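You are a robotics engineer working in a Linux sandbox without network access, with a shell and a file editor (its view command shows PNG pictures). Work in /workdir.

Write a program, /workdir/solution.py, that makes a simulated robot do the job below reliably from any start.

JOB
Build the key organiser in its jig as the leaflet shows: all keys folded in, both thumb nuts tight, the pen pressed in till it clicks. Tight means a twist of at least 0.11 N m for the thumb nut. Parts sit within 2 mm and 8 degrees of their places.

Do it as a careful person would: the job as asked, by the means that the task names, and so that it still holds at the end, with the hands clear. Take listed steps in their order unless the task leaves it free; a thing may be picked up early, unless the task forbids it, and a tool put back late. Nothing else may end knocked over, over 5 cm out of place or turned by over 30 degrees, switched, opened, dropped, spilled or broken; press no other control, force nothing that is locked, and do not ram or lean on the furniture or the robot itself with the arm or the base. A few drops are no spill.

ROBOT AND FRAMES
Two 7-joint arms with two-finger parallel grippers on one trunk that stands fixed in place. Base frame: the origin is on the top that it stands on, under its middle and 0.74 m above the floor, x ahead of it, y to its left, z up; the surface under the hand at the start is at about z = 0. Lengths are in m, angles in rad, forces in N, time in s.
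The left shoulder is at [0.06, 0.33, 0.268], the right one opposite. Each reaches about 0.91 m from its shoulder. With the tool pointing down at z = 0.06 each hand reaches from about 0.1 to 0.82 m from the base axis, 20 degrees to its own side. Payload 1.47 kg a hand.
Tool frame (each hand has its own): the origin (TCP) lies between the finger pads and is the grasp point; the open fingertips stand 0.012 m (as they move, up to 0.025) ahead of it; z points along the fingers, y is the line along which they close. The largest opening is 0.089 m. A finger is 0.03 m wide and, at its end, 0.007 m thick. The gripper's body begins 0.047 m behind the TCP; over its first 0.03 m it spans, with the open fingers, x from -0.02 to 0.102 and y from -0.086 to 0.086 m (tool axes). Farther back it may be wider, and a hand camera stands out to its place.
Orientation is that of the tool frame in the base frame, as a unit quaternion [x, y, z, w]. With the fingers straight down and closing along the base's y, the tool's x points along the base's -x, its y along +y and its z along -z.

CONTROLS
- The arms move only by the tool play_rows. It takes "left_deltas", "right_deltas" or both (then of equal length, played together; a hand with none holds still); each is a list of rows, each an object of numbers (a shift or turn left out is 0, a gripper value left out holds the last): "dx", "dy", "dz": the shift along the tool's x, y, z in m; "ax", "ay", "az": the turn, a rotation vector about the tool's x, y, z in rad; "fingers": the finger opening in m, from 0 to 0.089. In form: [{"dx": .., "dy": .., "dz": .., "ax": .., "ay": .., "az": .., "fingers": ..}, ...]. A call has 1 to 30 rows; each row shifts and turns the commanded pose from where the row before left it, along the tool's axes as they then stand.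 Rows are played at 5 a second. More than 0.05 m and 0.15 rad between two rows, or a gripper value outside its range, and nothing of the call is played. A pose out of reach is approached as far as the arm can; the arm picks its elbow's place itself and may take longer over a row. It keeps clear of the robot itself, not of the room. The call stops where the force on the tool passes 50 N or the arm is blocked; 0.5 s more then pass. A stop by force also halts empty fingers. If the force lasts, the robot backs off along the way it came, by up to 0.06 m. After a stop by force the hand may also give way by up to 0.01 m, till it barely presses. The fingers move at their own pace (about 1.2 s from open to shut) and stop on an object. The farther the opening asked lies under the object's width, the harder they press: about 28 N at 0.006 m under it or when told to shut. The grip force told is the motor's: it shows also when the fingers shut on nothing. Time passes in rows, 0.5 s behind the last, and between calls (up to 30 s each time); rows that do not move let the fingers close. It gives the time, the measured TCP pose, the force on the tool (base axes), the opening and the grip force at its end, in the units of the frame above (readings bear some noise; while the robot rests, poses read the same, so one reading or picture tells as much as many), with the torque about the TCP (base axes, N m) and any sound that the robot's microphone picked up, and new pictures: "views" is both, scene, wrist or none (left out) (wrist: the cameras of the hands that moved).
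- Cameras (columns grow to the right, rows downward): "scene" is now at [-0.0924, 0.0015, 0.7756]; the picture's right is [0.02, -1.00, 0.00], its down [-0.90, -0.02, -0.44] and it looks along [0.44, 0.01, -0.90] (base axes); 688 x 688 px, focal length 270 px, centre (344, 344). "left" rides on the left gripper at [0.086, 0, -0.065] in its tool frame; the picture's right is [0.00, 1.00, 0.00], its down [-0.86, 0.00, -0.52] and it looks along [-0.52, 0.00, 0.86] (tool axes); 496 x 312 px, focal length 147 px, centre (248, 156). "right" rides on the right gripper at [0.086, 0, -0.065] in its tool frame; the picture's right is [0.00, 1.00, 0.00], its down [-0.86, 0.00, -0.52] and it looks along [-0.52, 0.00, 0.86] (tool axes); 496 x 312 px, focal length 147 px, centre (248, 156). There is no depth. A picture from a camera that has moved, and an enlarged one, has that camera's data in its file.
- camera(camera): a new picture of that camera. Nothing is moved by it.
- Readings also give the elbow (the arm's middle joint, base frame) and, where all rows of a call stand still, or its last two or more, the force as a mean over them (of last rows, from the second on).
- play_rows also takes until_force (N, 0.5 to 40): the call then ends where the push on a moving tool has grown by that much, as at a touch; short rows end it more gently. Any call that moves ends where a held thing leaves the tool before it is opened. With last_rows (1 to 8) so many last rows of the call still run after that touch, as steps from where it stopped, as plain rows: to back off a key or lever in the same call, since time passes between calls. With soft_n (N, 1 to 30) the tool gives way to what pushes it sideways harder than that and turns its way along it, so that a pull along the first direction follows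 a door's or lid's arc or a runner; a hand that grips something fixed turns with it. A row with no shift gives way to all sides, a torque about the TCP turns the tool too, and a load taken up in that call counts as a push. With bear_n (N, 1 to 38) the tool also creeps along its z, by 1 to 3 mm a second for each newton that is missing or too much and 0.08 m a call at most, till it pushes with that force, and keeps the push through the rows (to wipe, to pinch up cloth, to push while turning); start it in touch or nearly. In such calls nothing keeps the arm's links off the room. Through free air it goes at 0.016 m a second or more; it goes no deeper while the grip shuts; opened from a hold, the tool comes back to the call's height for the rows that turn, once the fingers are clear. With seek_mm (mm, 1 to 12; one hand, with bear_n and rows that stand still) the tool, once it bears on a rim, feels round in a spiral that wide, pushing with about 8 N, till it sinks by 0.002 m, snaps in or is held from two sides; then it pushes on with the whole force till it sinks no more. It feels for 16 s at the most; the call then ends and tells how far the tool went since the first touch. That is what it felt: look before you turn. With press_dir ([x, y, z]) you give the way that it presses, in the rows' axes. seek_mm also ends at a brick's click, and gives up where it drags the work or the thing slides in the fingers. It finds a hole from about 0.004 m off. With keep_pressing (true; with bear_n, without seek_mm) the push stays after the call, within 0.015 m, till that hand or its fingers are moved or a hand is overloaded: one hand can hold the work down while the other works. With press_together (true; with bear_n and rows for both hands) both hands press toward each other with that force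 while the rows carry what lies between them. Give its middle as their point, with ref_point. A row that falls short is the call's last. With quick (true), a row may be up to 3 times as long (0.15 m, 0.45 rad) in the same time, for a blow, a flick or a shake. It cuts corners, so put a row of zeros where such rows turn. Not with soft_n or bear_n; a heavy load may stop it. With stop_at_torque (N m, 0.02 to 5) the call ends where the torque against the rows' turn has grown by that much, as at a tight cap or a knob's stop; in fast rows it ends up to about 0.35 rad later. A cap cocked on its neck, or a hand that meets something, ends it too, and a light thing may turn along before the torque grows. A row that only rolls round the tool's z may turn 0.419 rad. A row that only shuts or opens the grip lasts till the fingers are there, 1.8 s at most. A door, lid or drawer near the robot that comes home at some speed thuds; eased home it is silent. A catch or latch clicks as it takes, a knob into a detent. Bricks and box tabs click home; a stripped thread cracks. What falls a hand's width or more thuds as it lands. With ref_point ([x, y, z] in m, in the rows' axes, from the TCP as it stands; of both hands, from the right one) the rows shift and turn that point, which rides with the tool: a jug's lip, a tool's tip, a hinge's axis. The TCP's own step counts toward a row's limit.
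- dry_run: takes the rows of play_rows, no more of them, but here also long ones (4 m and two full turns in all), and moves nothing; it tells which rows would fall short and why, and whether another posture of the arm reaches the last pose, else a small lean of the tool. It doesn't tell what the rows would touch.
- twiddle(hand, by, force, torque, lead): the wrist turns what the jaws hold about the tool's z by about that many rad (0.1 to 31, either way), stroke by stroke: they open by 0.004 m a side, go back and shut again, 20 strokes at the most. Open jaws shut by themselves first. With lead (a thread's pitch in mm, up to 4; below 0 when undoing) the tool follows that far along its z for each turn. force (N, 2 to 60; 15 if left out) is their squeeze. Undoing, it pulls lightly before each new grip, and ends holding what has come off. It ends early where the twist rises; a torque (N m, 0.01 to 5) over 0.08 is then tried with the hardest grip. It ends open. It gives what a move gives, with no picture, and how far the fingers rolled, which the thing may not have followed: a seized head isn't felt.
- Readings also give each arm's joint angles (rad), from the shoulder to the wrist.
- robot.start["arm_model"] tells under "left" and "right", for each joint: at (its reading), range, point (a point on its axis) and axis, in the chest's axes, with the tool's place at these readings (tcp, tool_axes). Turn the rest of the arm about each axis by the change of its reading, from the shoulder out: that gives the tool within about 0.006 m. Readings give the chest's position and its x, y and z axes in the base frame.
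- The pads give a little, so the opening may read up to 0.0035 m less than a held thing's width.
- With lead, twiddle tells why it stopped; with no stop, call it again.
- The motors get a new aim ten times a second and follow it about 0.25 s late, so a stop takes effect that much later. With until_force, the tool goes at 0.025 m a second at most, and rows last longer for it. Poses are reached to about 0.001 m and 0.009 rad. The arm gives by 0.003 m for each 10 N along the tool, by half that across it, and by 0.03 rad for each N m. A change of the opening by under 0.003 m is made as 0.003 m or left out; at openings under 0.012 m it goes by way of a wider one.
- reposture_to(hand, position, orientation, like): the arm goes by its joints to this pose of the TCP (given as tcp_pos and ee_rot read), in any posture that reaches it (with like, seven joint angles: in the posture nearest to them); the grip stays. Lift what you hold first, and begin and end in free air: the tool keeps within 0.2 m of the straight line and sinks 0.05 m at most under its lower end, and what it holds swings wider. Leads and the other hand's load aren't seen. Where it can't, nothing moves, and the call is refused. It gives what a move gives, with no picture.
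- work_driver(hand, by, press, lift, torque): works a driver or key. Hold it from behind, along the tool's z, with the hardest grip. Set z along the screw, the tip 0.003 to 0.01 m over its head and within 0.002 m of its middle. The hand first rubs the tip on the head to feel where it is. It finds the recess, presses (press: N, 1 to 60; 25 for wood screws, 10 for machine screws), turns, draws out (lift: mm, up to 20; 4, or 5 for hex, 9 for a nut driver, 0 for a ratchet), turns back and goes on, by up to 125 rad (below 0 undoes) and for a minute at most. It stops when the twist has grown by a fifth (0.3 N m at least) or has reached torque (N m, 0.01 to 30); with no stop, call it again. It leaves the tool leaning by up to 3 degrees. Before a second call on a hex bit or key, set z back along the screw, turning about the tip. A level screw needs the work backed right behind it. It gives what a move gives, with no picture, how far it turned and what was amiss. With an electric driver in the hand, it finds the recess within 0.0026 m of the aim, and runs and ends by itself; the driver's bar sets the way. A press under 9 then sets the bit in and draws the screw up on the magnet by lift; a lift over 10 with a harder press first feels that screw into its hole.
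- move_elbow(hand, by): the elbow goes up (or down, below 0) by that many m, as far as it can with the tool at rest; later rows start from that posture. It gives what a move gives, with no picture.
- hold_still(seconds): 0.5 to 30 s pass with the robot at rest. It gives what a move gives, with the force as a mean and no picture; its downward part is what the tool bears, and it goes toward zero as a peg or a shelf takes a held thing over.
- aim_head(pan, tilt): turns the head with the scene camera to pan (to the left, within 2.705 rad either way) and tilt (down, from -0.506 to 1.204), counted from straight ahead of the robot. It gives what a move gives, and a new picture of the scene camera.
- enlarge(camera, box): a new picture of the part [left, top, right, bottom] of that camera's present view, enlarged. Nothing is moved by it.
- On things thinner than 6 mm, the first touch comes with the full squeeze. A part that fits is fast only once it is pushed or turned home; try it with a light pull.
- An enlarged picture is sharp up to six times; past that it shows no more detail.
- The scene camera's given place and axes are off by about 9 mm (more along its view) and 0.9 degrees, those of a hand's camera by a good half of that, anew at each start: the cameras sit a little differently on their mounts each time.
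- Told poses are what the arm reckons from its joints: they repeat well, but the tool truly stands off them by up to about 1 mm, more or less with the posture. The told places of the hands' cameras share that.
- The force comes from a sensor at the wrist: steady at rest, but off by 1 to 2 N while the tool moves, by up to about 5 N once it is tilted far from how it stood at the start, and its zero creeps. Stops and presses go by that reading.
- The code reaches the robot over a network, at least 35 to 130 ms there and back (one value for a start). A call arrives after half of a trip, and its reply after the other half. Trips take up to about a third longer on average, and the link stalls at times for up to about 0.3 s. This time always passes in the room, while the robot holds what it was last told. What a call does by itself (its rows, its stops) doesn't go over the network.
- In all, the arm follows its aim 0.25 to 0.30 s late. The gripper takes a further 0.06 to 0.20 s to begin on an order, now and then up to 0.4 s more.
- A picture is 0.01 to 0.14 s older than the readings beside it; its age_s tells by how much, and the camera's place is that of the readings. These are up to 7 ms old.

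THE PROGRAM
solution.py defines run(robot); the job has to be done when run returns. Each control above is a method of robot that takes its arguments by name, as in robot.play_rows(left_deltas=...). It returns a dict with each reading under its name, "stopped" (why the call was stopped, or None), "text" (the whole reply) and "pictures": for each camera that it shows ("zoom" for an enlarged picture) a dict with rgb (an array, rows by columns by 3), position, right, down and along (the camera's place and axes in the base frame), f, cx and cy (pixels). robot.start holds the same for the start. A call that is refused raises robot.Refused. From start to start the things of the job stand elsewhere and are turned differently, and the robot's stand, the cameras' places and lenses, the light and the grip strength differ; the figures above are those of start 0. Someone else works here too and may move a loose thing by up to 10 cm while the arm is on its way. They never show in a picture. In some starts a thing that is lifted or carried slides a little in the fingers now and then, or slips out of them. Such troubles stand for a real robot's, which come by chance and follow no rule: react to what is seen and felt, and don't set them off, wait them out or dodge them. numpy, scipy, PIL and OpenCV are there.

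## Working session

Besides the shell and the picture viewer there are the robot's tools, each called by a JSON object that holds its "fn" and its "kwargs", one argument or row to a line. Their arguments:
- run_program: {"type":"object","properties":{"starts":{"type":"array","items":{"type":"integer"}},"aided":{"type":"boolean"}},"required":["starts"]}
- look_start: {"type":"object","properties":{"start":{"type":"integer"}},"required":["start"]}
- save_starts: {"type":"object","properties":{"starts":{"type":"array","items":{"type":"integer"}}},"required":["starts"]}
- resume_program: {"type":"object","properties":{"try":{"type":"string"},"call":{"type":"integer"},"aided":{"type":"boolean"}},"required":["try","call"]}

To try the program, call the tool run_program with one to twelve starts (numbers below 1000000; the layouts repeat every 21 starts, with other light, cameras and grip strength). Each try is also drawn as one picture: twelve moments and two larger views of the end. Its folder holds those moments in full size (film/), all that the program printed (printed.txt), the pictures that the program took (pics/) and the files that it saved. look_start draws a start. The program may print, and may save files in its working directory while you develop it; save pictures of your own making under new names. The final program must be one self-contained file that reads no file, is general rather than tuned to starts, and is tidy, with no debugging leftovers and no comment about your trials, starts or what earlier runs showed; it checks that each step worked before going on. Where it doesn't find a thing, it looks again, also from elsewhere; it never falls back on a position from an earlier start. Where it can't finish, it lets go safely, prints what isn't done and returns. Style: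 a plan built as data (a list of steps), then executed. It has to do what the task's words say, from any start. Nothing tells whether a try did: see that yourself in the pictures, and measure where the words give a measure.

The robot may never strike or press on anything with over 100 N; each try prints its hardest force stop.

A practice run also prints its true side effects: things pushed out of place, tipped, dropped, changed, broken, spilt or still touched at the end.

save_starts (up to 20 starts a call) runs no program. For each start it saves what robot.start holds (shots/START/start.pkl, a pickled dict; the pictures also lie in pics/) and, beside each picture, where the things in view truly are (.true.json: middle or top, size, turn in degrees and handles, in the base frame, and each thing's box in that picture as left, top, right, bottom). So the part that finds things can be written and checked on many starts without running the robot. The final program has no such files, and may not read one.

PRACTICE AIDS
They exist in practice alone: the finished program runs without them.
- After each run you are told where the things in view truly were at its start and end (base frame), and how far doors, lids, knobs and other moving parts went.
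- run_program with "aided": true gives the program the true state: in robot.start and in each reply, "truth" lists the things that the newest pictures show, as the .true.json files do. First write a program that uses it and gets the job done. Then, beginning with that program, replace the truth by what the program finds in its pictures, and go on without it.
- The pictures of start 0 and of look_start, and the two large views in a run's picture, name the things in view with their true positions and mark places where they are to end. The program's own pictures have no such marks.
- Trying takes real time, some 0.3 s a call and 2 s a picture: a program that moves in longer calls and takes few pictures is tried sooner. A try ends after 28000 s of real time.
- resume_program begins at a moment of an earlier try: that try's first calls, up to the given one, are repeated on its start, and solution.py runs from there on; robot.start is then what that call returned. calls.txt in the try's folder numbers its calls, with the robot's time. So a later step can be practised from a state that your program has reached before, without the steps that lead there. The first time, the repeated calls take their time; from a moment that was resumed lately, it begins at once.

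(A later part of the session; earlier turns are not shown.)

```bash
cd /workdir; cat src/h_scene.py src/i_holds.py
```

```text
# ---------------------------------------------------------------- what stands where

POSSIBLE, LIKELY, CONFIRMED = 1.35, 1.85, 1.7
FIELD = 0.17
BRASS_SET = (A_POST_SCALE, A_BRASS_KEY, A_LINER, A_RING)
STEEL_SET = (A_STEEL_KEY, A_PEN_SCALE, A_NUT, A_PEN)
BASE_IN_JIG = slid(z=13 * MM)


def span(a, b):
    return np.linalg.norm(np.subtract(a[:2], b[:2]))


def box_round(shape, frame, margin):
    low, high = shape.points.min(0) - margin, shape.points.max(0) + margin
    return apply(frame, list(itertools.product(*zip(low, high))))


class Scene:
    """Finds the fixtures and the parts with the hands' cameras and keeps track of them."""

    def __init__(self, arms, mover, kinds):
        self.arms, self.mover = arms, mover
        self.wanted = Counter(kinds)
        self.jig = self.base = None
        self.boards, self.loose, self.built, self.ghosts = [], [], [], []
        self.homes, self.hints = {}, {}

    def solids(self, but=None):
        """Everything on the table that is known, as shapes with their frames."""
        things = [self.jig] + self.boards + self.built + [each for each in self.loose if each.merit > 1.6]
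        return [(thing.shape, thing.frame) for thing in things if thing is not but]

    def screens(self, but=None):
        """The parts that may hide another one."""
        held = [arm.held for arm in self.arms if arm.held]
        things = self.built + held + [each for each in self.loose if each.merit > LIKELY]
        return [(thing.shape, thing.frame) for thing in things if thing is not but]

    def unsink(self, thing):
        """Raises a thing whose fitted pose reaches a little into the table, a board or the jig."""
        slabs = [(BOARD, board.frame) for board in self.boards] + [(JIG, self.jig.frame)]
        lifts = np.arange(0, 3.5, 0.2)[:, None, None] * MM * Z
        points = apply(thing.frame, thing.shape.skin) + lifts
        rooms = [points[..., 2] - TABLE] + [shape.distance(apply(inverse(frame), points)) for shape, frame in slabs]
        for room in (np.min(rooms, axis=0), rooms[0]):
            free = np.flatnonzero(room.min(1) > -0.2 * MM)
            if len(free):
                thing.frame = shifted(thing.frame, lifts[free[0], 0])
                return

    def survey(self):
        """Finds the fixtures, measures both cameras' mounts and takes stock of the parts."""
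        self.find_fixtures()
        views = []
        for arm, board in zip(self.arms, self.boards):
            views.append(self.views_of(board.centre, [arm]))
            self.calibrate(arm, board, views[-1])
        liners = [max([thing.merit for thing in spot(A_LINER, pair, board.centre, FIELD)], default=0)
                  for board, pair in zip(self.boards, views)]
        for index, (board, pair) in enumerate(zip(self.boards, views)):
            brass = index == np.argmax(liners)
            board.shape, kinds = (BRASS_BOARD, BRASS_SET) if brass else (STEEL_BOARD, STEEL_SET)
            self.homes.update(dict.fromkeys(kinds, board))
            self.take_stock(board.centre, kinds, pair)

    def overviews(self, x, y, yaw):
        """A wide picture from high up by either hand, the left one at y and the right one opposite."""
        for arm in sorted(self.arms, key=lambda each: -abs(each.tool[1, 3])):
            side = np.sign(arm.chain.shoulder[1])
            self.mover.go_to_best([[down_at((x, side * y, 0.33), side * yaw)]], arms=[arm])
        return [arm.snap(np.array([(ahead, across, 0) for ahead in (-0.2, 3) for across in (-3, 3)]), 2)
                for arm in self.arms]

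    def find_fixtures(self):
        for attempt, station in enumerate(((0.33, 0.2, 0), (0.29, 0.3, 0.3), (0.3, 0.17, -0.3))):
            views = self.overviews(*station)
            if attempt == 0:
                for arm, view in zip(self.arms, views):
                    self.calibrate_roughly(arm, view)
            leaflets = [thing for y in (-0.2, 0.15) for thing in spot_fixtures(A_LEAFLET, views, np.r_[0.55, y, 0], 0.25)]
            self.mover.standing = [thing for thing in sorted(leaflets, key=lambda each: -each.merit)[:1] if thing.merit > 0.55]
            self.boards, jigs = [], []
            for found, kind, least, most in ((self.boards, A_BOARD, 0.7, 2), (jigs, A_JIG, 0.7, 1)):
                for thing in spot_fixtures(kind, views, np.r_[0.32, -0.05, 0], 0.5):
                    clear = all(span(thing.centre, each.centre) > 0.13 for each in self.boards + self.mover.standing)
                    if clear and thing.merit > least and len(found) < most:
                        found.append(thing)
            if jigs and len(self.boards) == 2 and self.mover.standing:
                break
        if not jigs or len(self.boards) < 2:
            raise Trouble("the jig and the two parts boards were not found")
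        self.jig = jigs[0]
        self.boards.sort(key=lambda board: -board.centre[1])
        self.mover.sides = [self.boards[1].centre[1] - 0.34, self.boards[0].centre[1] + 0.34]

    def calibrate_roughly(self, arm, overview):
        """Places the camera by how it sees the fingers."""
        shape = fingers(arm.gap)
        view = arm.snap(apply(arm.tool, shape.edges[:, :3]))
        view.screens, slack = [], np.array([7 * MM] * 3 + [0.3 * DEG] * 3)
        seen = search(shape, black, [view.tool], [view], slack)
        seen = refine(shape, seen, [view], (4, 3, 2, 1.2, 0.8, 0.6), prior=view.tool, slack=slack)
        arm.remount(inverse(seen) @ view.tool, [view, overview])
        arm.finger_view = view, shape

    def calibrate(self, arm, board, views):
        """Places the camera so that it sees the fingers where they are and the board alike from two sides."""
        board.frame = max([board] + spot_fixtures(A_BOARD, views, board.centre, 0.08), key=lambda each: each.merit
                          + (each is not board)).frame
        close, shape = arm.finger_view
        for _ in range(2):
            sightings = [(close, shape, refine(shape, close.tool, [close], (1.5, 0.8, 0.6)), True)]
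            for view in views:
                frame = search(BOARD, grey, [board.frame], [view], np.array([4 * MM] * 3 + [DEG] * 3), (3, 1.8, 1.2), 120)
                frame = refine(BOARD, frame, [view], (1.5, 0.8, 0.6))
                if support(BOARD, frame, [view])[0] > 0.6 and span(frame[:3, 3], board.frame[:3, 3]) < 10 * MM:
                    sightings.append((view, BOARD, frame, False))
            arm.remount(calibration(sightings), views + [close])
        frame = refine(BOARD, board.frame, views, (3, 1.5, 0.8, 0.6), slack=FLAT)
        board.frame = level(np.r_[frame[:2, 3], TABLE], yaw_of(frame) + math.pi * (frame[0, 1] < 0))

    def views_of(self, centre, arms=None):
        """Pictures of the field round centre from two sides."""
        yaws, views = np.arange(12) * 30 * DEG, []
        goals = [[down_at(np.r_[centre[:2], 0.235] - 0.01 * turn(Z, yaw)[:, 0], yaw)] for yaw in yaws]
        costs = behind = 9.0 * (centre[0] - 0.11 * np.cos(yaws) > 0.5)
        for _ in range(2):
            arm, index = self.mover.go_to_best(goals, costs, arms)
            likeness_of_yaw = np.cos(yaws - yaws[index])
            costs = behind + 9 * (likeness_of_yaw > 0.1) + 0.5 * likeness_of_yaw
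            views.append(arm.snap(np.c_[circle(FIELD) + centre[:2], np.zeros(24)], 3))
        return views

    def take_stock(self, centre, kinds, views):
        """Renews what is known of the things of these kinds in the field round centre."""
        kinds = [kind for kind in kinds if self.wanted[kind]]
        kept = [thing for thing in self.loose if thing.kind not in kinds or span(thing.centre, centre) > FIELD]
        built = [(thing.shape, thing.frame) for thing in self.built]
        found = [thing for kind in kinds for thing in spot(kind, views, centre, FIELD, built) if thing.merit > POSSIBLE]
        self.loose = []
        for thing in sorted(kept + found, key=lambda each: -each.merit - 0.3 * (each in kept)):
            rivals = [each for each in self.loose + self.built
                      if thing.merit < LIKELY or each.shape is thing.shape or each.kind.paint is thing.kind.paint]
            rivals += [each for each in self.ghosts if each.kind is thing.kind and thing.merit < LIKELY]
            if (sum(each.kind is thing.kind for each in self.loose) < self.wanted[thing.kind]
                    and all(thing.overlaps(each) < 0.6 for each in rivals)):
                self.unsink(thing)
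                self.loose.append(thing)

    def places_to_look(self, first):
        """Some places, then the whole table in the order of its distance from the first of them."""
        ys = np.arange(self.mover.sides[0] + 0.2, self.mover.sides[1] - 0.1, 0.2)
        return first + sorted((np.array([x, y, 0]) for x in (0.2, 0.38) for y in ys), key=lambda at: span(at, first[0]))

    def find(self, kind):
        """A loose thing of this kind; where none is known well, the hands look for one."""
        home = self.homes[kind]
        first = [self.hints.pop(kind)] if kind in self.hints else []
        least = np.inf if first else LIKELY
        for place in self.places_to_look(first + [home.centre]):
            things = [thing for thing in self.loose if thing.kind is kind and thing.merit > least]
            if things:
                return max(things, key=lambda thing: min(thing.merit, 2) + 10 * thing.centre[2] - span(thing.centre, self.jig.centre))
            least = POSSIBLE
            kinds = [each for each in self.homes if self.homes[each] is home] if span(place, home.centre) < 0.12 else [kind]
            try:
                self.take_stock(place, kinds, self.views_of(place))
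            except Trouble as trouble:
                print(f"could not look round {place[:2].round(2)}: {trouble}")
        raise Trouble(f"no {kind.name} is to be seen")

    def lose(self, thing):
        """Notes that a thing is no longer where it was, so that it is sought round there."""
        self.loose = [each for each in self.loose if each is not thing]
        self.hints[thing.kind] = thing.centre

    def confirm(self, arm, thing):
        """Renews a loose thing's pose from a close picture."""
        view, others = arm.snap(box_round(thing.shape, thing.frame, 7 * MM), 5), self.screens(thing)
        seen = recognise(thing.kind, thing.frame, [view], 1.5 * NEARLY, others)
        if seen.merit < CONFIRMED:
            self.ghosts.append(thing)
            self.lose(thing)
            raise Trouble(f"the {thing.kind.name} is not where it was seen")
        pixels, depths = view.project([seen.centre, thing.centre])
        if np.linalg.norm(pixels[0] - pixels[1]) * depths[0] / view.focal < 3 * MM:
            views = [view] + showing(thing.shape, seen.frame, thing.views[-2:])
            sight = unit(seen.centre - view.camera[:3, 3])
            frame = shifted(seen.frame, sight * (sight @ (thing.centre - seen.centre)))
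            frame = refine(thing.shape, frame, views, (2, 1.2, 0.8, 0.6), others)
            frame = thing.kind.tidy(rested(thing.kind, frame, views, others))
            if likeness(thing.kind, frame, [view], others) > seen.merit - 0.1:
                seen.frame, seen.views = frame, views
        thing.frame, thing.views, thing.merit = seen.frame, seen.views, seen.merit
        self.unsink(thing)

    def sight_jig(self, view):
        """Renews the poses of the jig, the posts and all that is built from a close picture, if it shows them."""
        others = self.screens()
        frame = search(JIG, grey, [self.jig.frame], [view], np.array([6 * MM, 6 * MM, MM, 0, 0, 3 * DEG]), (3, 1.8, 1, 0.6))
        frame = refine(JIG, frame, [view], (3, 2, 1.2, 0.8, 0.6), others, level(np.r_[frame[:2, 3], TABLE], yaw_of(frame)),
                       np.array([30 * MM, 30 * MM, MM, 0.2 * DEG, 0.2 * DEG, 30 * DEG]))
        if support(JIG, frame, [view], others)[0] < 0.4:
            return False
        self.put_jig(frame)
        if self.built:
            slack = np.array([0.6 * MM, 0.6 * MM, 0.2 * MM, 0.1 * DEG, 0.1 * DEG, 0.6 * DEG])
            self.put_base(refine(POSTS, self.base, [view], (4, 2.5, 1.5, 0.8, 0.6), self.screens(self.built[0]), slack=slack))
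        return True

    def is_seated(self, thing, view):
        """Whether the picture shows a built part where it belongs."""
        others, slack = self.screens(thing), np.array([0.7 * MM, 0.7 * MM, 3 * MM, 4 * DEG, 4 * DEG, 10 * DEG])
        starts = [thing.frame, search(thing.shape, thing.kind.paint, [thing.frame], [view], slack)]
        frames = [refine(thing.shape, start, [view], (2.5, 1.5, 0.8, 0.6), others, thing.frame, slack) for start in starts]
        merits = [likeness(thing.kind, frame, [view], others) for frame in frames]
        best = int(merits[1] > merits[0] + 0.1)
        offset = offset_of(thing.kind.tidy(frames[best]), thing.kind.tidy(thing.frame))
        self.last = merits[best], offset
        return (merits[best] > 1.5 and np.linalg.norm(offset[:2]) < 2 * MM and offset[2] < 3 * MM
                and tilt_of(frames[best]) < 7 * DEG and (thing.kind.round or abs(offset[5]) < 5 * DEG))

    def put_jig(self, frame):
        self.jig.frame = frame
        self.put_base(frame @ BASE_IN_JIG)

    def put_base(self, frame):
        self.base = frame
        for thing in self.built:
            thing.frame = frame @ thing.seat

    def find_jig(self):
        """Looks for a jig that is no longer where it was."""
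        for place in self.places_to_look([self.jig.centre]):
            try:
                jigs = spot_fixtures(A_JIG, self.views_of(place), place, FIELD)
            except Trouble:
                continue
            if jigs and jigs[0].merit > 0.8:
                frame = max((jigs[0].frame @ spin for spin in A_JIG.turns), key=lambda each: each[:3, 0] @ self.jig.frame[:3, 0])
                return self.put_jig(frame)
        raise Trouble("the jig is not to be seen")


# ---------------------------------------------------------------- ways to hold the parts

Hold = namedtuple("Hold", "tool width opening face cost fits")
MOST_LEAN, LAYING_LEAN = 52 * DEG, 38 * DEG
LEAST_BITE, SPARE = 1.3 * MM, 13 * MM
ACROSS, ALONG, ROUND = attitudes([0, 180]), attitudes([90, 270]), attitudes(range(0, 360, 30))
OVERTURNED = attitudes([0, 180], (180, 0))
LEANS, ANY_LEAN = (0, 15, -15, 26, -26, 36, -36), range(-180, 180, 10)
SLIDES = (0, 4, -4, 7, -7, 9, -9, 11, -11, 13, -13)


@lru_cache(maxsize=None)
def hand(width, opening):
    """The room that the hand takes while its fingers close from opening to width."""
    shape = Shape()
    for side in (1, -1):
        for half, inner, outer, end, radius in ((16, 0.5, 6.9, 0, 3.6), (8, 6.9, 13.9, -6.4, 7.9)):
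            outline = [*oblong(2 * half, 90, radius, y=end - 45, steps=3)[:8], (half, end - 45), (-half, end - 45)]
            shape.solid([(x, side * (gap / MM / 2 + y), fingertip(gap) / MM + z)
                         for gap in (width, opening) for y in (inner, outer) for x, z in outline])
    return shape.join(linkage(opening), np.eye(4)).join(BULK, np.eye(4))


def bite(hold):
    """How far within the pads' edges the held face reaches."""
    x, _, z = apply(inverse(hold.tool), hold.face).T
    run = np.array([x[-2] - x[0], z[-2] - z[0]])
    slant = np.abs(unit(run)).sum() if np.linalg.norm(run) > 3 * MM else 1
    return slant * np.minimum(15 * MM - np.abs(x), fingertip(hold.width) - 1.5 * MM - z).max()


def holds(width, at, patch, ways, depth, leans=LEANS, slides=SLIDES, cost=0.0, floor=None):
    """Holds on two faces that lie width apart, all in mm and degrees.

    The faces' patch is so long and high round the point at. Each way turns the tool about that point, a lean turns
    it about the line of closing, a slide shifts it sideways, and the fingertips pass the point by depth at most.
    Holds with a floor, a height that the fingers end above, are those in which the thing can go to its place."""
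    tip, result = fingertip(width * MM), []
    face = np.array([(u, 0, v) for u in np.linspace(-0.5, 0.5, 41) for v in (-0.5, 0.5)]) * np.insert(patch, 1, 0) * MM
    ends = np.array([(x, 0, z) for x, z in oblong(32, 20, 3.6, y=tip / MM - 10)]) * MM
    for way, lean, slide in itertools.product(ways, leans, slides):
        frame = pose(np.array(at) * MM, way)
        tool = frame @ FINGERS_DOWN @ spun(Y, lean * DEG) @ slid(slide * MM, 0, depth * MM - tip)
        price = cost + abs(slide) / 25
        if floor is not None:
            tool = shifted(tool, Z * max(floor * MM - apply(tool, ends)[:, 2].min(), 0))
            price += abs(lean) / 35
        result.append(Hold(tool, width * MM, width * MM + SPARE, apply(frame, face), price, floor is not None))
    return [hold for hold in result if bite(hold) > LEAST_BITE]


def plate_holds(height, depth, ways=ACROSS, **options):
    return [hold for x in (0, 14, -14, 28, -28)
            for hold in holds(26, (x, 0, height), (12, 2), ways, depth, slides=(0, 10, -10), cost=abs(x) / 60, **options)]


def key_holds(ways, **options):
    return (holds(22, (0, 0, 1.1), (6, 2.2), ways, 5.5, **options)
            + holds(7.8, (28, 0, 1.1), (12, 2.2), ways, 4, cost=1.2, **options))


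KEY_HOLDS = key_holds(ACROSS, floor=-4.4) + key_holds(OVERTURNED)
HOLDS = {
    A_POST_SCALE: (plate_holds(5, 3, floor=2) + plate_holds(1, 5, OVERTURNED)
                   + [hold for x in (POST_AT, -POST_AT)
                      for hold in holds(5, (x, 0, 24), (2, 4), ROUND, 10, slides=(0,), cost=1.6, floor=8)
                      + holds(5, (x, 0, 22), (2, 4), ALONG, 10, ANY_LEAN, (0, 8, -8), cost=1.6)]),
    A_BRASS_KEY: KEY_HOLDS,
    A_STEEL_KEY: KEY_HOLDS,
    A_LINER: plate_holds(1, 5.5, floor=-4.5),
    A_RING: holds(18, (0, 0, 1.5), (1, 3), ROUND, 5, floor=-3.5),
    A_PEN_SCALE: plate_holds(7, 7, floor=0) + plate_holds(1, 7, OVERTURNED),
    A_NUT: (holds(19.6, (0, 0, 3), (1, 2), ROUND, 6, (0,), (0,), floor=-3)
            + holds(19.6, (0, 0, 2), (1, 2), ROUND, 5, ANY_LEAN, (0, 5, -5, 9, -9))
            + holds(12, (0, 0, 0), (6, 6), attitudes(range(0, 360, 90)) @ turn(Y, 90 * DEG) @ turn(Z, 90 * DEG), 4,
                    slides=(0,), cost=2)),
    A_PEN: (holds(6, (0, 0, 8), (10, 2), ACROSS, 5.5, slides=(0, 8, -8), floor=2.5)
            + holds(62, (0, 0, 0), (0, 0), ALONG, 6, ANY_LEAN)),
}


def clearances(shape, tools, solids):
    """The least room between the shape, at each of these poses, and the solids or the table."""
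    tools, middle = np.array(tools), np.mean(tools, axis=0)[:3, 3]
    own = shape.points @ tools[:, :3, :3].transpose(0, 2, 1) + tools[:, None, :3, 3]
    room = own[..., 2].min(1) - TABLE
    for solid, frame in solids:
        points = apply(frame, solid.skin)
        points = points[np.linalg.norm(points - middle, axis=1) < 0.11]
        if len(points):
            local = ((points - tools[:, None, :3, 3]) @ tools[:, :3, :3]).astype(np.float32)
            room = np.min([room, shape.distance(local).min(1), solid.distance(apply(inverse(frame), own)).min(1)], axis=0)
    return room


def laid(shape, tool, width):
    """The shape's pose on the table, as near upright as a hand at this pose on it can set it down.

    Also how far it is then still to fall because the fingers touch first."""
    frame = np.eye(4)
    excess = math.acos(np.clip(-tool[2, 2], -1, 1)) - LAYING_LEAN
    if excess > 0:
        frame = spun(unit(np.cross(tool[:3, 2], -Z) + 1e-6 * tool[:3, 1]), excess)
    own = apply(frame, shape.points)[:, 2].min()
    tips = apply(frame @ tool, hand(width, width).points)[:, 2].min()
    return shifted(frame, Z * (TABLE - min(own, tips))), max(own - tips, 0)


def cleared(frame, candidates, solids, spare, wanted=0.0):
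    """Those of the holds that keep a bite when drawn up out of the solids, so drawn up, with the room round them."""
    result = []
    for width in sorted({hold.width for hold in candidates}):
        group, shape = [hold for hold in candidates if hold.width == width], hand(width, width + spare)
        for _ in range(5):
            if not group:
                break
            rooms = clearances(shape, [frame @ hold.tool for hold in group], solids) - wanted
            free = [(hold._replace(opening=width + spare), room) for hold, room in zip(group, rooms) if room > -0.05 * MM]
            if free:
                above = clearances(shape, [shifted(frame @ hold.tool, 3 * MM * Z) for hold, _ in free], solids)
                result += [(hold, room, side_room) for (hold, room), side_room in zip(free, above)]
            group = [hold._replace(tool=shifted(hold.tool, -room * frame[2, :3]))
                     for hold, room in zip(group, rooms) if room <= -0.05 * MM]
            group = [hold for hold in group if bite(hold) > LEAST_BITE]
    return result


def hold_cost(hold):
    return hold.cost + 3 * MM / bite(hold) - 0.5


def second_holds(kind, first):
    """The holds in which the other hand can take over a thing from the first hold, the best first."""
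    frame = slid(z=1)
    giver = [(hand(first.width, first.width + SPARE), frame @ first.tool)]
    takes = [hold for hold in HOLDS[kind] if hold.fits and hold.tool[:3, 2] @ first.tool[:3, 2] < 0.4]
    return sorted((hold for hold, _, _ in cleared(frame, takes, giver, SPARE, 3.5 * MM) if bite(hold) > 2.4 * MM), key=hold_cost)


FIT, PASS, LAY = "fit", "pass", "lay"
Option = namedtuple("Option", "cost use hold tool on_floor")


def options_for(thing, solids):
    """The holds that can be taken on a thing where it lies, the best of each direction, and what to do after each."""
    options, best = [], {}
    usable = [hold for hold in HOLDS[thing.kind] if (thing.frame @ hold.tool)[2, 2] < -math.cos(MOST_LEAN)]
    for fits, spare, extra in ((True, SPARE, 0), (True, SPARE / 2, 1), (False, SPARE, 0), (False, SPARE / 2, 1)):
        if sum(option.cost < (2.5 if option.use == FIT else 1.2) for option in options) < 4:
            for hold, room, side_room in cleared(thing.frame, [each for each in usable if each.fits == fits], solids, spare):
                tool = thing.frame @ hold.tool
                cost = (hold_cost(hold) + extra + 2 * shortfall(side_room, 2.4 * MM)
                        + (math.acos(min(-tool[2, 2], 1)) / (50 * DEG)) ** 2)
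                options.append(Option(cost, FIT if fits else LAY, hold, tool, room < 0.8 * MM))
    for option in sorted(options, key=lambda each: each.cost):
        best.setdefault((option.use, option.hold.width, tuple(option.hold.tool[:3, :3].round(2).ravel() + 0)), option)
    return sorted((planned(thing, option) for option in best.values()), key=lambda each: each.cost)


def planned(thing, option):
    """Prices what has to follow a hold in which the thing cannot go to its place."""
    if option.use == FIT:
        return option
    if thing.kind is not A_NUT:
        for hold in second_holds(thing.kind, option.hold)[:1]:
            return option._replace(use=PASS, cost=option.cost + hold_cost(hold) + 2)
    frame, fall = laid(thing.shape, option.hold.tool, option.hold.width)
    return option._replace(cost=option.cost + 4 + (tilt_of(frame) / (25 * DEG)) ** 2 / (1 + tilt_of(frame)) + fall / (3 * MM))


def meeting_poses(first, second, side):
    """Poses in the air for a thing on which two tools lie so, with the second one toward that side of the robot."""
    across = unit(first[:3, 2] - second[:3, 2])
    facing = Rotation.align_vectors([side * Y], [across])[0].as_matrix()
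    return [pose((x, 0, 0.2), turn(Z, yaw * DEG) @ turn(Y, spin * DEG) @ facing)
            for x in (0.24, 0.32) for yaw in (0, 25, -25) for spin in range(0, 360, 30)]
```

```bash
cd /workdir; cat src/j_job.py
```

```text
# ---------------------------------------------------------------- the work

TIGHT, THREAD_LEAD = 0.13, 0.8
ATTEMPTS = 6


class Builder:
    """Fetches the parts and puts them in their places."""

    def __init__(self, robot, plan):
        self.arms = []
        self.arms += [Arm(robot, name, self.arms) for name in ("left", "right")]
        self.mover = Mover(self.arms)
        self.scene = Scene(self.arms, self.mover, [step.kind for step in plan])

    def do(self, step):
        """Does a step, trying again where something goes amiss, and tells if it is done."""
        for _ in range(ATTEMPTS):
            try:
                step.method(self, self.fetch(step), step)
                return True
            except Dropped as dropped:
                print(dropped)
                self.scene.lose(dropped.thing)
            except Trouble as trouble:
                print(trouble)
                for arm in self.arms:
                    if arm.held:
                        arm.held.misses += 1
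        return False

    def seats(self, step):
        """The equal poses of a step's part in its place."""
        base = self.scene.jig.frame @ BASE_IN_JIG if self.scene.base is None else self.scene.base
        return [base @ step.seat @ spin for spin in step.kind.turns]

    # ---- getting a part into a hand

    def fetch(self, step):
        """Gets the step's part into a hand in a hold that lets it go to its place: that arm."""
        for _ in range(6):
            arm = next((arm for arm in self.arms if arm.held), None) or self.pick(self.scene.find(step.kind), step)
            if arm.held.use == LAY or arm.held.misses > 1:
                self.lay_down(arm)
            elif arm.held.use == PASS:
                self.hand_over(arm)
            else:
                return arm
        raise Trouble(f"the {step.kind.name} could not be brought into a good hold")

    def pick(self, thing, step):
        """Looks at a thing from near and takes it: the arm that holds it."""
        arm = chosen = None
        for _ in range(4):
            options = options_for(thing, self.scene.solids(thing))
            if not options:
                self.scene.lose(thing)
                raise Trouble(f"there is no room to take the {thing.kind.name}")
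            near = [option for option in options if chosen and (option.use == chosen.use or chosen.use == LAY)
                    and option.cost < chosen.cost + 1 and np.less(apart(option.tool, chosen.tool), (20 * MM, 14 * DEG)).all()]
            if near and options[0].cost > near[0].cost - 3:
                self.take(arm, thing, near[0])
                return arm
            arm, chosen = self.go_over(options, step)
            if abs(arm.gap - chosen.hold.opening) > 3 * MM:
                arm.grip(chosen.hold.opening)
            self.scene.confirm(arm, thing)
        raise Trouble(f"the {thing.kind.name} looks different each time")

    def go_over(self, options, step):
        """Brings a hand above the best of the options that it can carry through: the arm and the option."""
        options = options[:70]
        costs = np.array([[option.cost for option in options]] * 2)
        direct = [index for index, option in enumerate(options) if option.use == FIT]
        seats = self.seats(step)[::1 + len(step.kind.turns) // 5]
        for arm, row in zip(self.arms, costs):
            if direct:
                ends = np.array([[seat @ options[index].hold.tool] for index in direct for seat in seats])
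                row[direct] += self.mover.postures(arm, ends)[1].reshape(len(direct), -1).min(1)
        stranded = [options[index]._replace(use=LAY) for index in direct]
        costs = np.c_[costs, np.array([[option.cost + 5 for option in stranded]] * 2)]
        options = options + stranded
        chains = [[hoisted(option.tool @ slid(z=-40 * MM)), option.tool @ slid(z=-14 * MM), option.tool] for option in options]
        arm, index = self.mover.go_to_best(chains, costs)
        return arm, options[index]

    def take(self, arm, thing, option):
        """Closes the hand on a thing and lifts it."""
        arm.reach(option.tool @ slid(z=-12 * MM), gap=option.hold.opening)
        try:
            self.close_on(arm, thing, option)
        except Trouble:
            self.scene.lose(thing)
            raise
        self.scene.loose.remove(thing)
        arm.held = thing
        arm.move(shifted(arm.aim, 12 * MM * Z), stride=6 * MM)
        self.mover.rise(arm)

    def close_on(self, arm, thing, option):
        """Feels the last of the way to a hold and shuts the fingers; where that fails, draws back."""
        hold, back = option.hold, option.tool @ slid(z=-25 * MM)
        if arm.feel(option.tool @ slid(z=option.on_floor * 3 * MM), 3) and (inverse(arm.tool) @ option.tool)[2, 3] > 3 * MM:
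            arm.move(back)
            raise Trouble(f"the fingers met something on their way to the {thing.kind.name}")
        if option.on_floor and bite(hold) < 2.5 * MM:
            arm.bear(4, gap=0)
        else:
            arm.grip(0)
        if abs(arm.gap - hold.width + 1 * MM) > 3.5 * MM:
            arm.grip(hold.opening)
            arm.move(back)
            raise Trouble(f"the fingers did not close on the {thing.kind.name} as they should")
        thing.grip, thing.hold, thing.use, thing.misses = inverse(arm.tool) @ thing.frame, hold, option.use, 0
        thing.grip[1, 3] -= (thing.grip @ hold.tool)[1, 3]

    def sight_held(self, arm, view):
        """Renews the grip of the thing in the hand from a picture."""
        thing, own = arm.held, view.seen_from(view.tool)
        spread = np.array([4 * MM, 0.7 * MM, 3 * MM, 2 * DEG, 8 * DEG, 5 * DEG])
        slack = np.array([5 * MM, 0.5 * MM, 0.7 * MM, 1.5 * DEG, 5 * DEG, 5 * DEG])
        starts = [thing.grip, search(thing.shape, thing.kind.paint, [thing.grip], [own], spread)]
        grips = [refine(thing.shape, start, [own], (4, 2.5, 1.5, 0.8, 0.6), prior=start, slack=slack) for start in starts]
        merits = [likeness(thing.kind, grip, [own]) for grip in grips]
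        if max(merits) < POSSIBLE:
            raise Trouble(f"the {thing.kind.name} does not sit in the fingers as it should")
        thing.grip = grips[int(merits[1] > merits[0] + 0.08)]
        thing.frame = view.tool @ thing.grip

    def lay_down(self, arm):
        """Sets the thing in the hand down on a free spot of the table, as upright as may be."""
        thing, width = arm.held, arm.held.hold.width
        frame, _ = laid(thing.shape, inverse(thing.grip), width)
        reach = np.linalg.norm(thing.shape.points - thing.shape.middle, axis=1).max()
        spots = np.array([(x, y, 10 * MM) for x in np.arange(0.2, 0.42, 0.02) for y in np.arange(-0.5, 0.5, 0.02)])
        solids = self.scene.solids() + [(each.shape, each.frame) for each in self.mover.standing]
        room = np.min([shape.distance(apply(inverse(where), spots)) for shape, where in solids], axis=0) - reach
        prices = 6 * shortfall(room, 55 * MM) + 3 * np.linalg.norm(spots - (0.33, arm.chain.shoulder[1] / 4, 0), axis=1)
        chains, costs = [], []
        for index in np.argsort(prices)[:12:2]:
            for yaw in np.arange(12) * 30 * DEG:
                place = level(spots[index] * (1, 1, 0), yaw) @ shifted(frame, -apply(frame, thing.shape.middle) * (1, 1, 0))
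                tool = place @ inverse(thing.grip)
                chains.append([hoisted(tool, thing), shifted(tool, 8 * MM * Z), tool])
                room = clearances(hand(width, width + SPARE), [shifted(tool, 3 * MM * Z)], solids)[0]
                costs.append(prices[index] + 50 * shortfall(room, 2 * MM))
        _, index = self.mover.go_to_best(chains, costs, [arm])
        arm.move(chains[index][1])
        arm.feel(shifted(chains[index][2], -4 * MM * Z), 2.5)
        arm.let_go(width + SPARE)
        arm.move(arm.aim @ slid(z=-20 * MM))
        self.mover.rise(arm)
        if tilt_of(thing.frame) < 40 * DEG:
            thing.frame = righted(thing.frame)
        thing.frame = thing.kind.tidy(shifted(thing.frame, Z * (TABLE - apply(thing.frame, thing.shape.points)[:, 2].min())))
        thing.views = []
        self.scene.loose.append(thing)

    def hand_over(self, giver):
        """Passes the thing in the air to the other hand, which takes it as it must be held."""
        thing, taker = giver.held, giver.other
        first = thing.hold._replace(tool=inverse(thing.grip))
        meetings = [(frame, hold) for hold in second_holds(thing.kind, first)[:6]
                    for frame in meeting_poses(first.tool, hold.tool, -np.sign(giver.chain.shoulder[1]))]
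        if not meetings:
            thing.use = LAY
            return
        takes = np.array([[frame @ hold.tool @ slid(z=-back * MM) for back in (90, 0)] for frame, hold in meetings])
        postures, costs = self.mover.postures(taker, takes)
        costs += [hold_cost(hold) + max(tool[2, 2], 0) for (_, hold), tool in zip(meetings, takes[:, 1])]
        _, index = self.mover.go_to_best([[frame @ first.tool] for frame, _ in meetings], costs, [giver])
        hold = meetings[index][1]
        self.mover.travel(taker, takes[index, 0], postures[index], beside=True)
        taker.reach(thing.frame @ hold.tool @ slid(z=-35 * MM), gap=hold.opening)
        view, others = taker.snap(box_round(thing.shape, thing.frame, 6 * MM), 5), giver.screens(giver.tool, giver.gap)
        frame = search(thing.shape, thing.kind.paint, [thing.frame], [view], NEARLY * 0.6)
        frame = refine(thing.shape, frame, [view], (2, 1.2, 0.8, 0.6), others, thing.frame, NEARLY * 0.4)
        taken = Thing(thing.kind, frame if likeness(thing.kind, frame, [view], others) > POSSIBLE else thing.frame)
        taker.reach(taken.frame @ hold.tool @ slid(z=-14 * MM))
        self.close_on(taker, taken, Option(0, FIT, hold, taken.frame @ hold.tool, False))
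        giver.let_go(first.width + SPARE)
        taker.held = taken
        giver.move(giver.aim @ slid(z=-80 * MM))
        taker.move(taker.aim @ slid(z=-40 * MM))

    # ---- putting a part in its place

    def present(self, arm, step):
        """Holds the part beside and above its place and sees both in one picture: the tool's pose for that place."""
        thing, scene = arm.held, self.scene
        for _ in range(3):
            chains, costs = [], []
            for seat in self.seats(step):
                goal = seat @ inverse(thing.grip)
                above = hoisted(shifted(goal, (step.entry + 16) * MM * Z), thing)
                hidden, tool = min((self.hindrance(arm, above @ slid(x * MM, y * MM)) + math.hypot(x, y) / 150, (x, y))
                                   for x in (0, -20, -40) for y in (0, 25, -25, 36, -36))
                chains.append([hoisted(above @ slid(*np.array(tool) * MM), thing), shifted(goal, step.entry * MM * Z), goal])
                costs.append(hidden)
            self.mover.go_to_best(chains, costs, [arm])
            view = arm.snap(np.vstack([box_round(JIG, scene.jig.frame, 2 * MM), box_round(thing.shape, thing.frame, 4 * MM)]), 4)
            self.sight_held(arm, view)
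            if scene.sight_jig(view):
                return self.goal_for(arm, step)
            print("the jig is not where it was")
            scene.find_jig()
        raise Trouble("the jig cannot be made out from near")

    def hindrance(self, arm, tool):
        """The share of the posts' tops that the camera would not see from this pose."""
        base = self.scene.jig.frame @ BASE_IN_JIG
        points = apply(base, POSTS.skin[POSTS.skin[:, 2] > 22 * MM][::3])
        return 3 * (1 - arm.sight(tool).shows(points, [(arm.held.shape, tool @ arm.held.grip)], 15).mean())

    def goal_for(self, arm, step):
        thing = arm.held
        seat = min(self.seats(step), key=lambda each: apart(each, thing.frame)[1])
        if thing.kind.round:
            seat = pose(seat[:3, 3], righted(thing.frame)[:3, :3])
        return seat @ inverse(thing.grip)

    def lower(self, arm, step, force):
        """Lowers the part into its place till it touches: how far above its seat it then is, in mm."""
        goal = self.present(arm, step)
        arm.reach(shifted(goal, (step.entry + 12) * MM * Z), shifted(goal, (step.entry + 4) * MM * Z))
        arm.feel(shifted(goal, -2.5 * MM * Z), force)
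        return self.height(arm, step)

    def height(self, arm, step):
        return (arm.held.frame[2, 3] - self.seats(step)[0][2, 3]) / MM

    def release(self, arm):
        """Opens the hand and draws it back."""
        thing = arm.let_go(arm.held.hold.width + 10 * MM)
        arm.move(arm.aim @ slid(z=-12 * MM), hoisted(arm.aim @ slid(z=-45 * MM)))
        return thing

    def inspect(self, arm, step, thing):
        """Books a part as built if a picture, or else one from another side, shows it in its place."""
        scene = self.scene
        seat = min(self.seats(step), key=lambda each: apart(each, thing.frame)[1])
        thing.seat, thing.frame = inverse(scene.base) @ seat, seat
        scene.built.append(thing)
        for again in (False, True):
            if again:
                arm = self.look_down_at(thing.centre, yaw_of(arm.tool))
            view = arm.snap(box_round(JIG, scene.jig.frame, 2 * MM), 4)
            scene.sight_jig(view)
            if scene.is_seated(thing, view):
                scene.wanted[thing.kind] -= 1
                return
        scene.built.remove(thing)
        scene.lose(thing)
        raise Trouble(f"the {thing.kind.name} does not lie as it should")

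    def look_down_at(self, place, unlike):
        yaws = np.arange(12) * 30 * DEG
        goals = [[down_at(np.r_[place[:2], 0.11], yaw)] for yaw in yaws]
        return self.mover.go_to_best(goals, 2 - 2 * np.cos(yaws - unlike))[0]

    def drop_in(self, arm, step):
        """For the post scale, which goes into the pocket as far as the fingers let it and sinks the rest."""
        if self.lower(arm, step, 3) > step.entry - 0.8:
            arm.move(shifted(arm.aim, 10 * MM * Z))
            raise Trouble("the post scale caught on the pocket's rim")
        self.inspect(arm, step, self.release(arm))

    def slide_on(self, arm, step):
        """For parts that go down over the posts."""
        firm = bite(arm.held.hold) > 2.5 * MM
        if self.lower(arm, step, 5 if firm else 2.5) > step.entry - 4 and firm and arm.held.misses:
            arm.bear(6, seek_mm=3)
        if self.height(arm, step) > step.entry - 4:
            arm.move(shifted(arm.aim, 10 * MM * Z))
            raise Trouble(f"the {step.kind.name} missed the post")
        self.inspect(arm, step, self.release(arm))

    def screw_on(self, arm, step):
        self.lower(arm, step, 3)
        thing, arm.held = arm.held, None
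        for _ in range(5):
            reply = arm.call("twiddle", hand=arm.name, by=31, force=25, torque=TIGHT, lead=THREAD_LEAD)
            print(reply["text"][:500], (arm.tool @ thing.grip)[2, 3] - self.seats(step)[0][2, 3])
            if reply["stopped"]:
                break
        arm.held = thing
        arm.held = None
        arm.grip(0.032)
        arm.move(arm.aim @ slid(z=-12 * MM), hoisted(arm.aim @ slid(z=-45 * MM)))
        self.inspect(arm, step, thing)

    def press_in(self, arm, step):
        self.lower(arm, step, 3)
        reply = arm.play(arm.rows([shifted(arm.aim, -12 * MM * Z)], 2 * MM), until_force=25)
        print(reply["text"], self.height(arm, step))
        self.inspect(arm, step, self.release(arm))

    def finish(self):
        """Sets down what is still held and takes both hands clear."""
        for arm in self.arms:
            try:
                if arm.held:
                    self.lay_down(arm)
                arm.move(shifted(arm.aim, Z * max(0.15 - arm.aim[2, 3], 0.001)))
            except (Trouble, Dropped) as trouble:
                print(trouble)


# ---------------------------------------------------------------- the plan

Step = namedtuple("Step", "words kind seat entry method")


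def seat_at(post, height):
    """A pose on the post scale, in mm: on one of its posts with x pointing inward, or (post 0) in its middle."""
    return level(np.array([post * POST_AT, 0, height]) * MM, math.pi * (post > 0))


def over_posts(words, kind, height, posts=(0,)):
    return [Step(words, kind, seat_at(post, height), POST_TOP - height, Builder.slide_on) for post in posts]


PLAN = [
    Step("lay the post scale in the jig's pocket", A_POST_SCALE, seat_at(0, 0), 5, Builder.drop_in),
    *over_posts("put a brass key on its post, folded in", A_BRASS_KEY, 6, (1, -1)),
    *over_posts("put the liner on the posts", A_LINER, 8.2),
    *over_posts("put a steel key on its post, folded in", A_STEEL_KEY, 10.2, (1, -1)),
    *over_posts("put a spacer ring on its post", A_RING, 12.4, (1, -1)),
    *over_posts("put the pen scale on the posts, slot up", A_PEN_SCALE, 15.4),
    *[Step("screw a thumb nut on tight", A_NUT, seat_at(post, 29.4), 8.6, Builder.screw_on) for post in (1, -1)],
    Step("press the pen in till it clicks", A_PEN, seat_at(0, 21.9), 4.5, Builder.press_in),
]


def run(robot):
    builder, left = Builder(robot, PLAN), list(PLAN)
    try:
        builder.scene.survey()
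        while left and builder.do(left[0]):
            print("done:", left.pop(0).words)
    except Trouble as trouble:
        print(trouble)
    builder.finish()
    for step in left:
        print("NOT DONE:", step.words)
```

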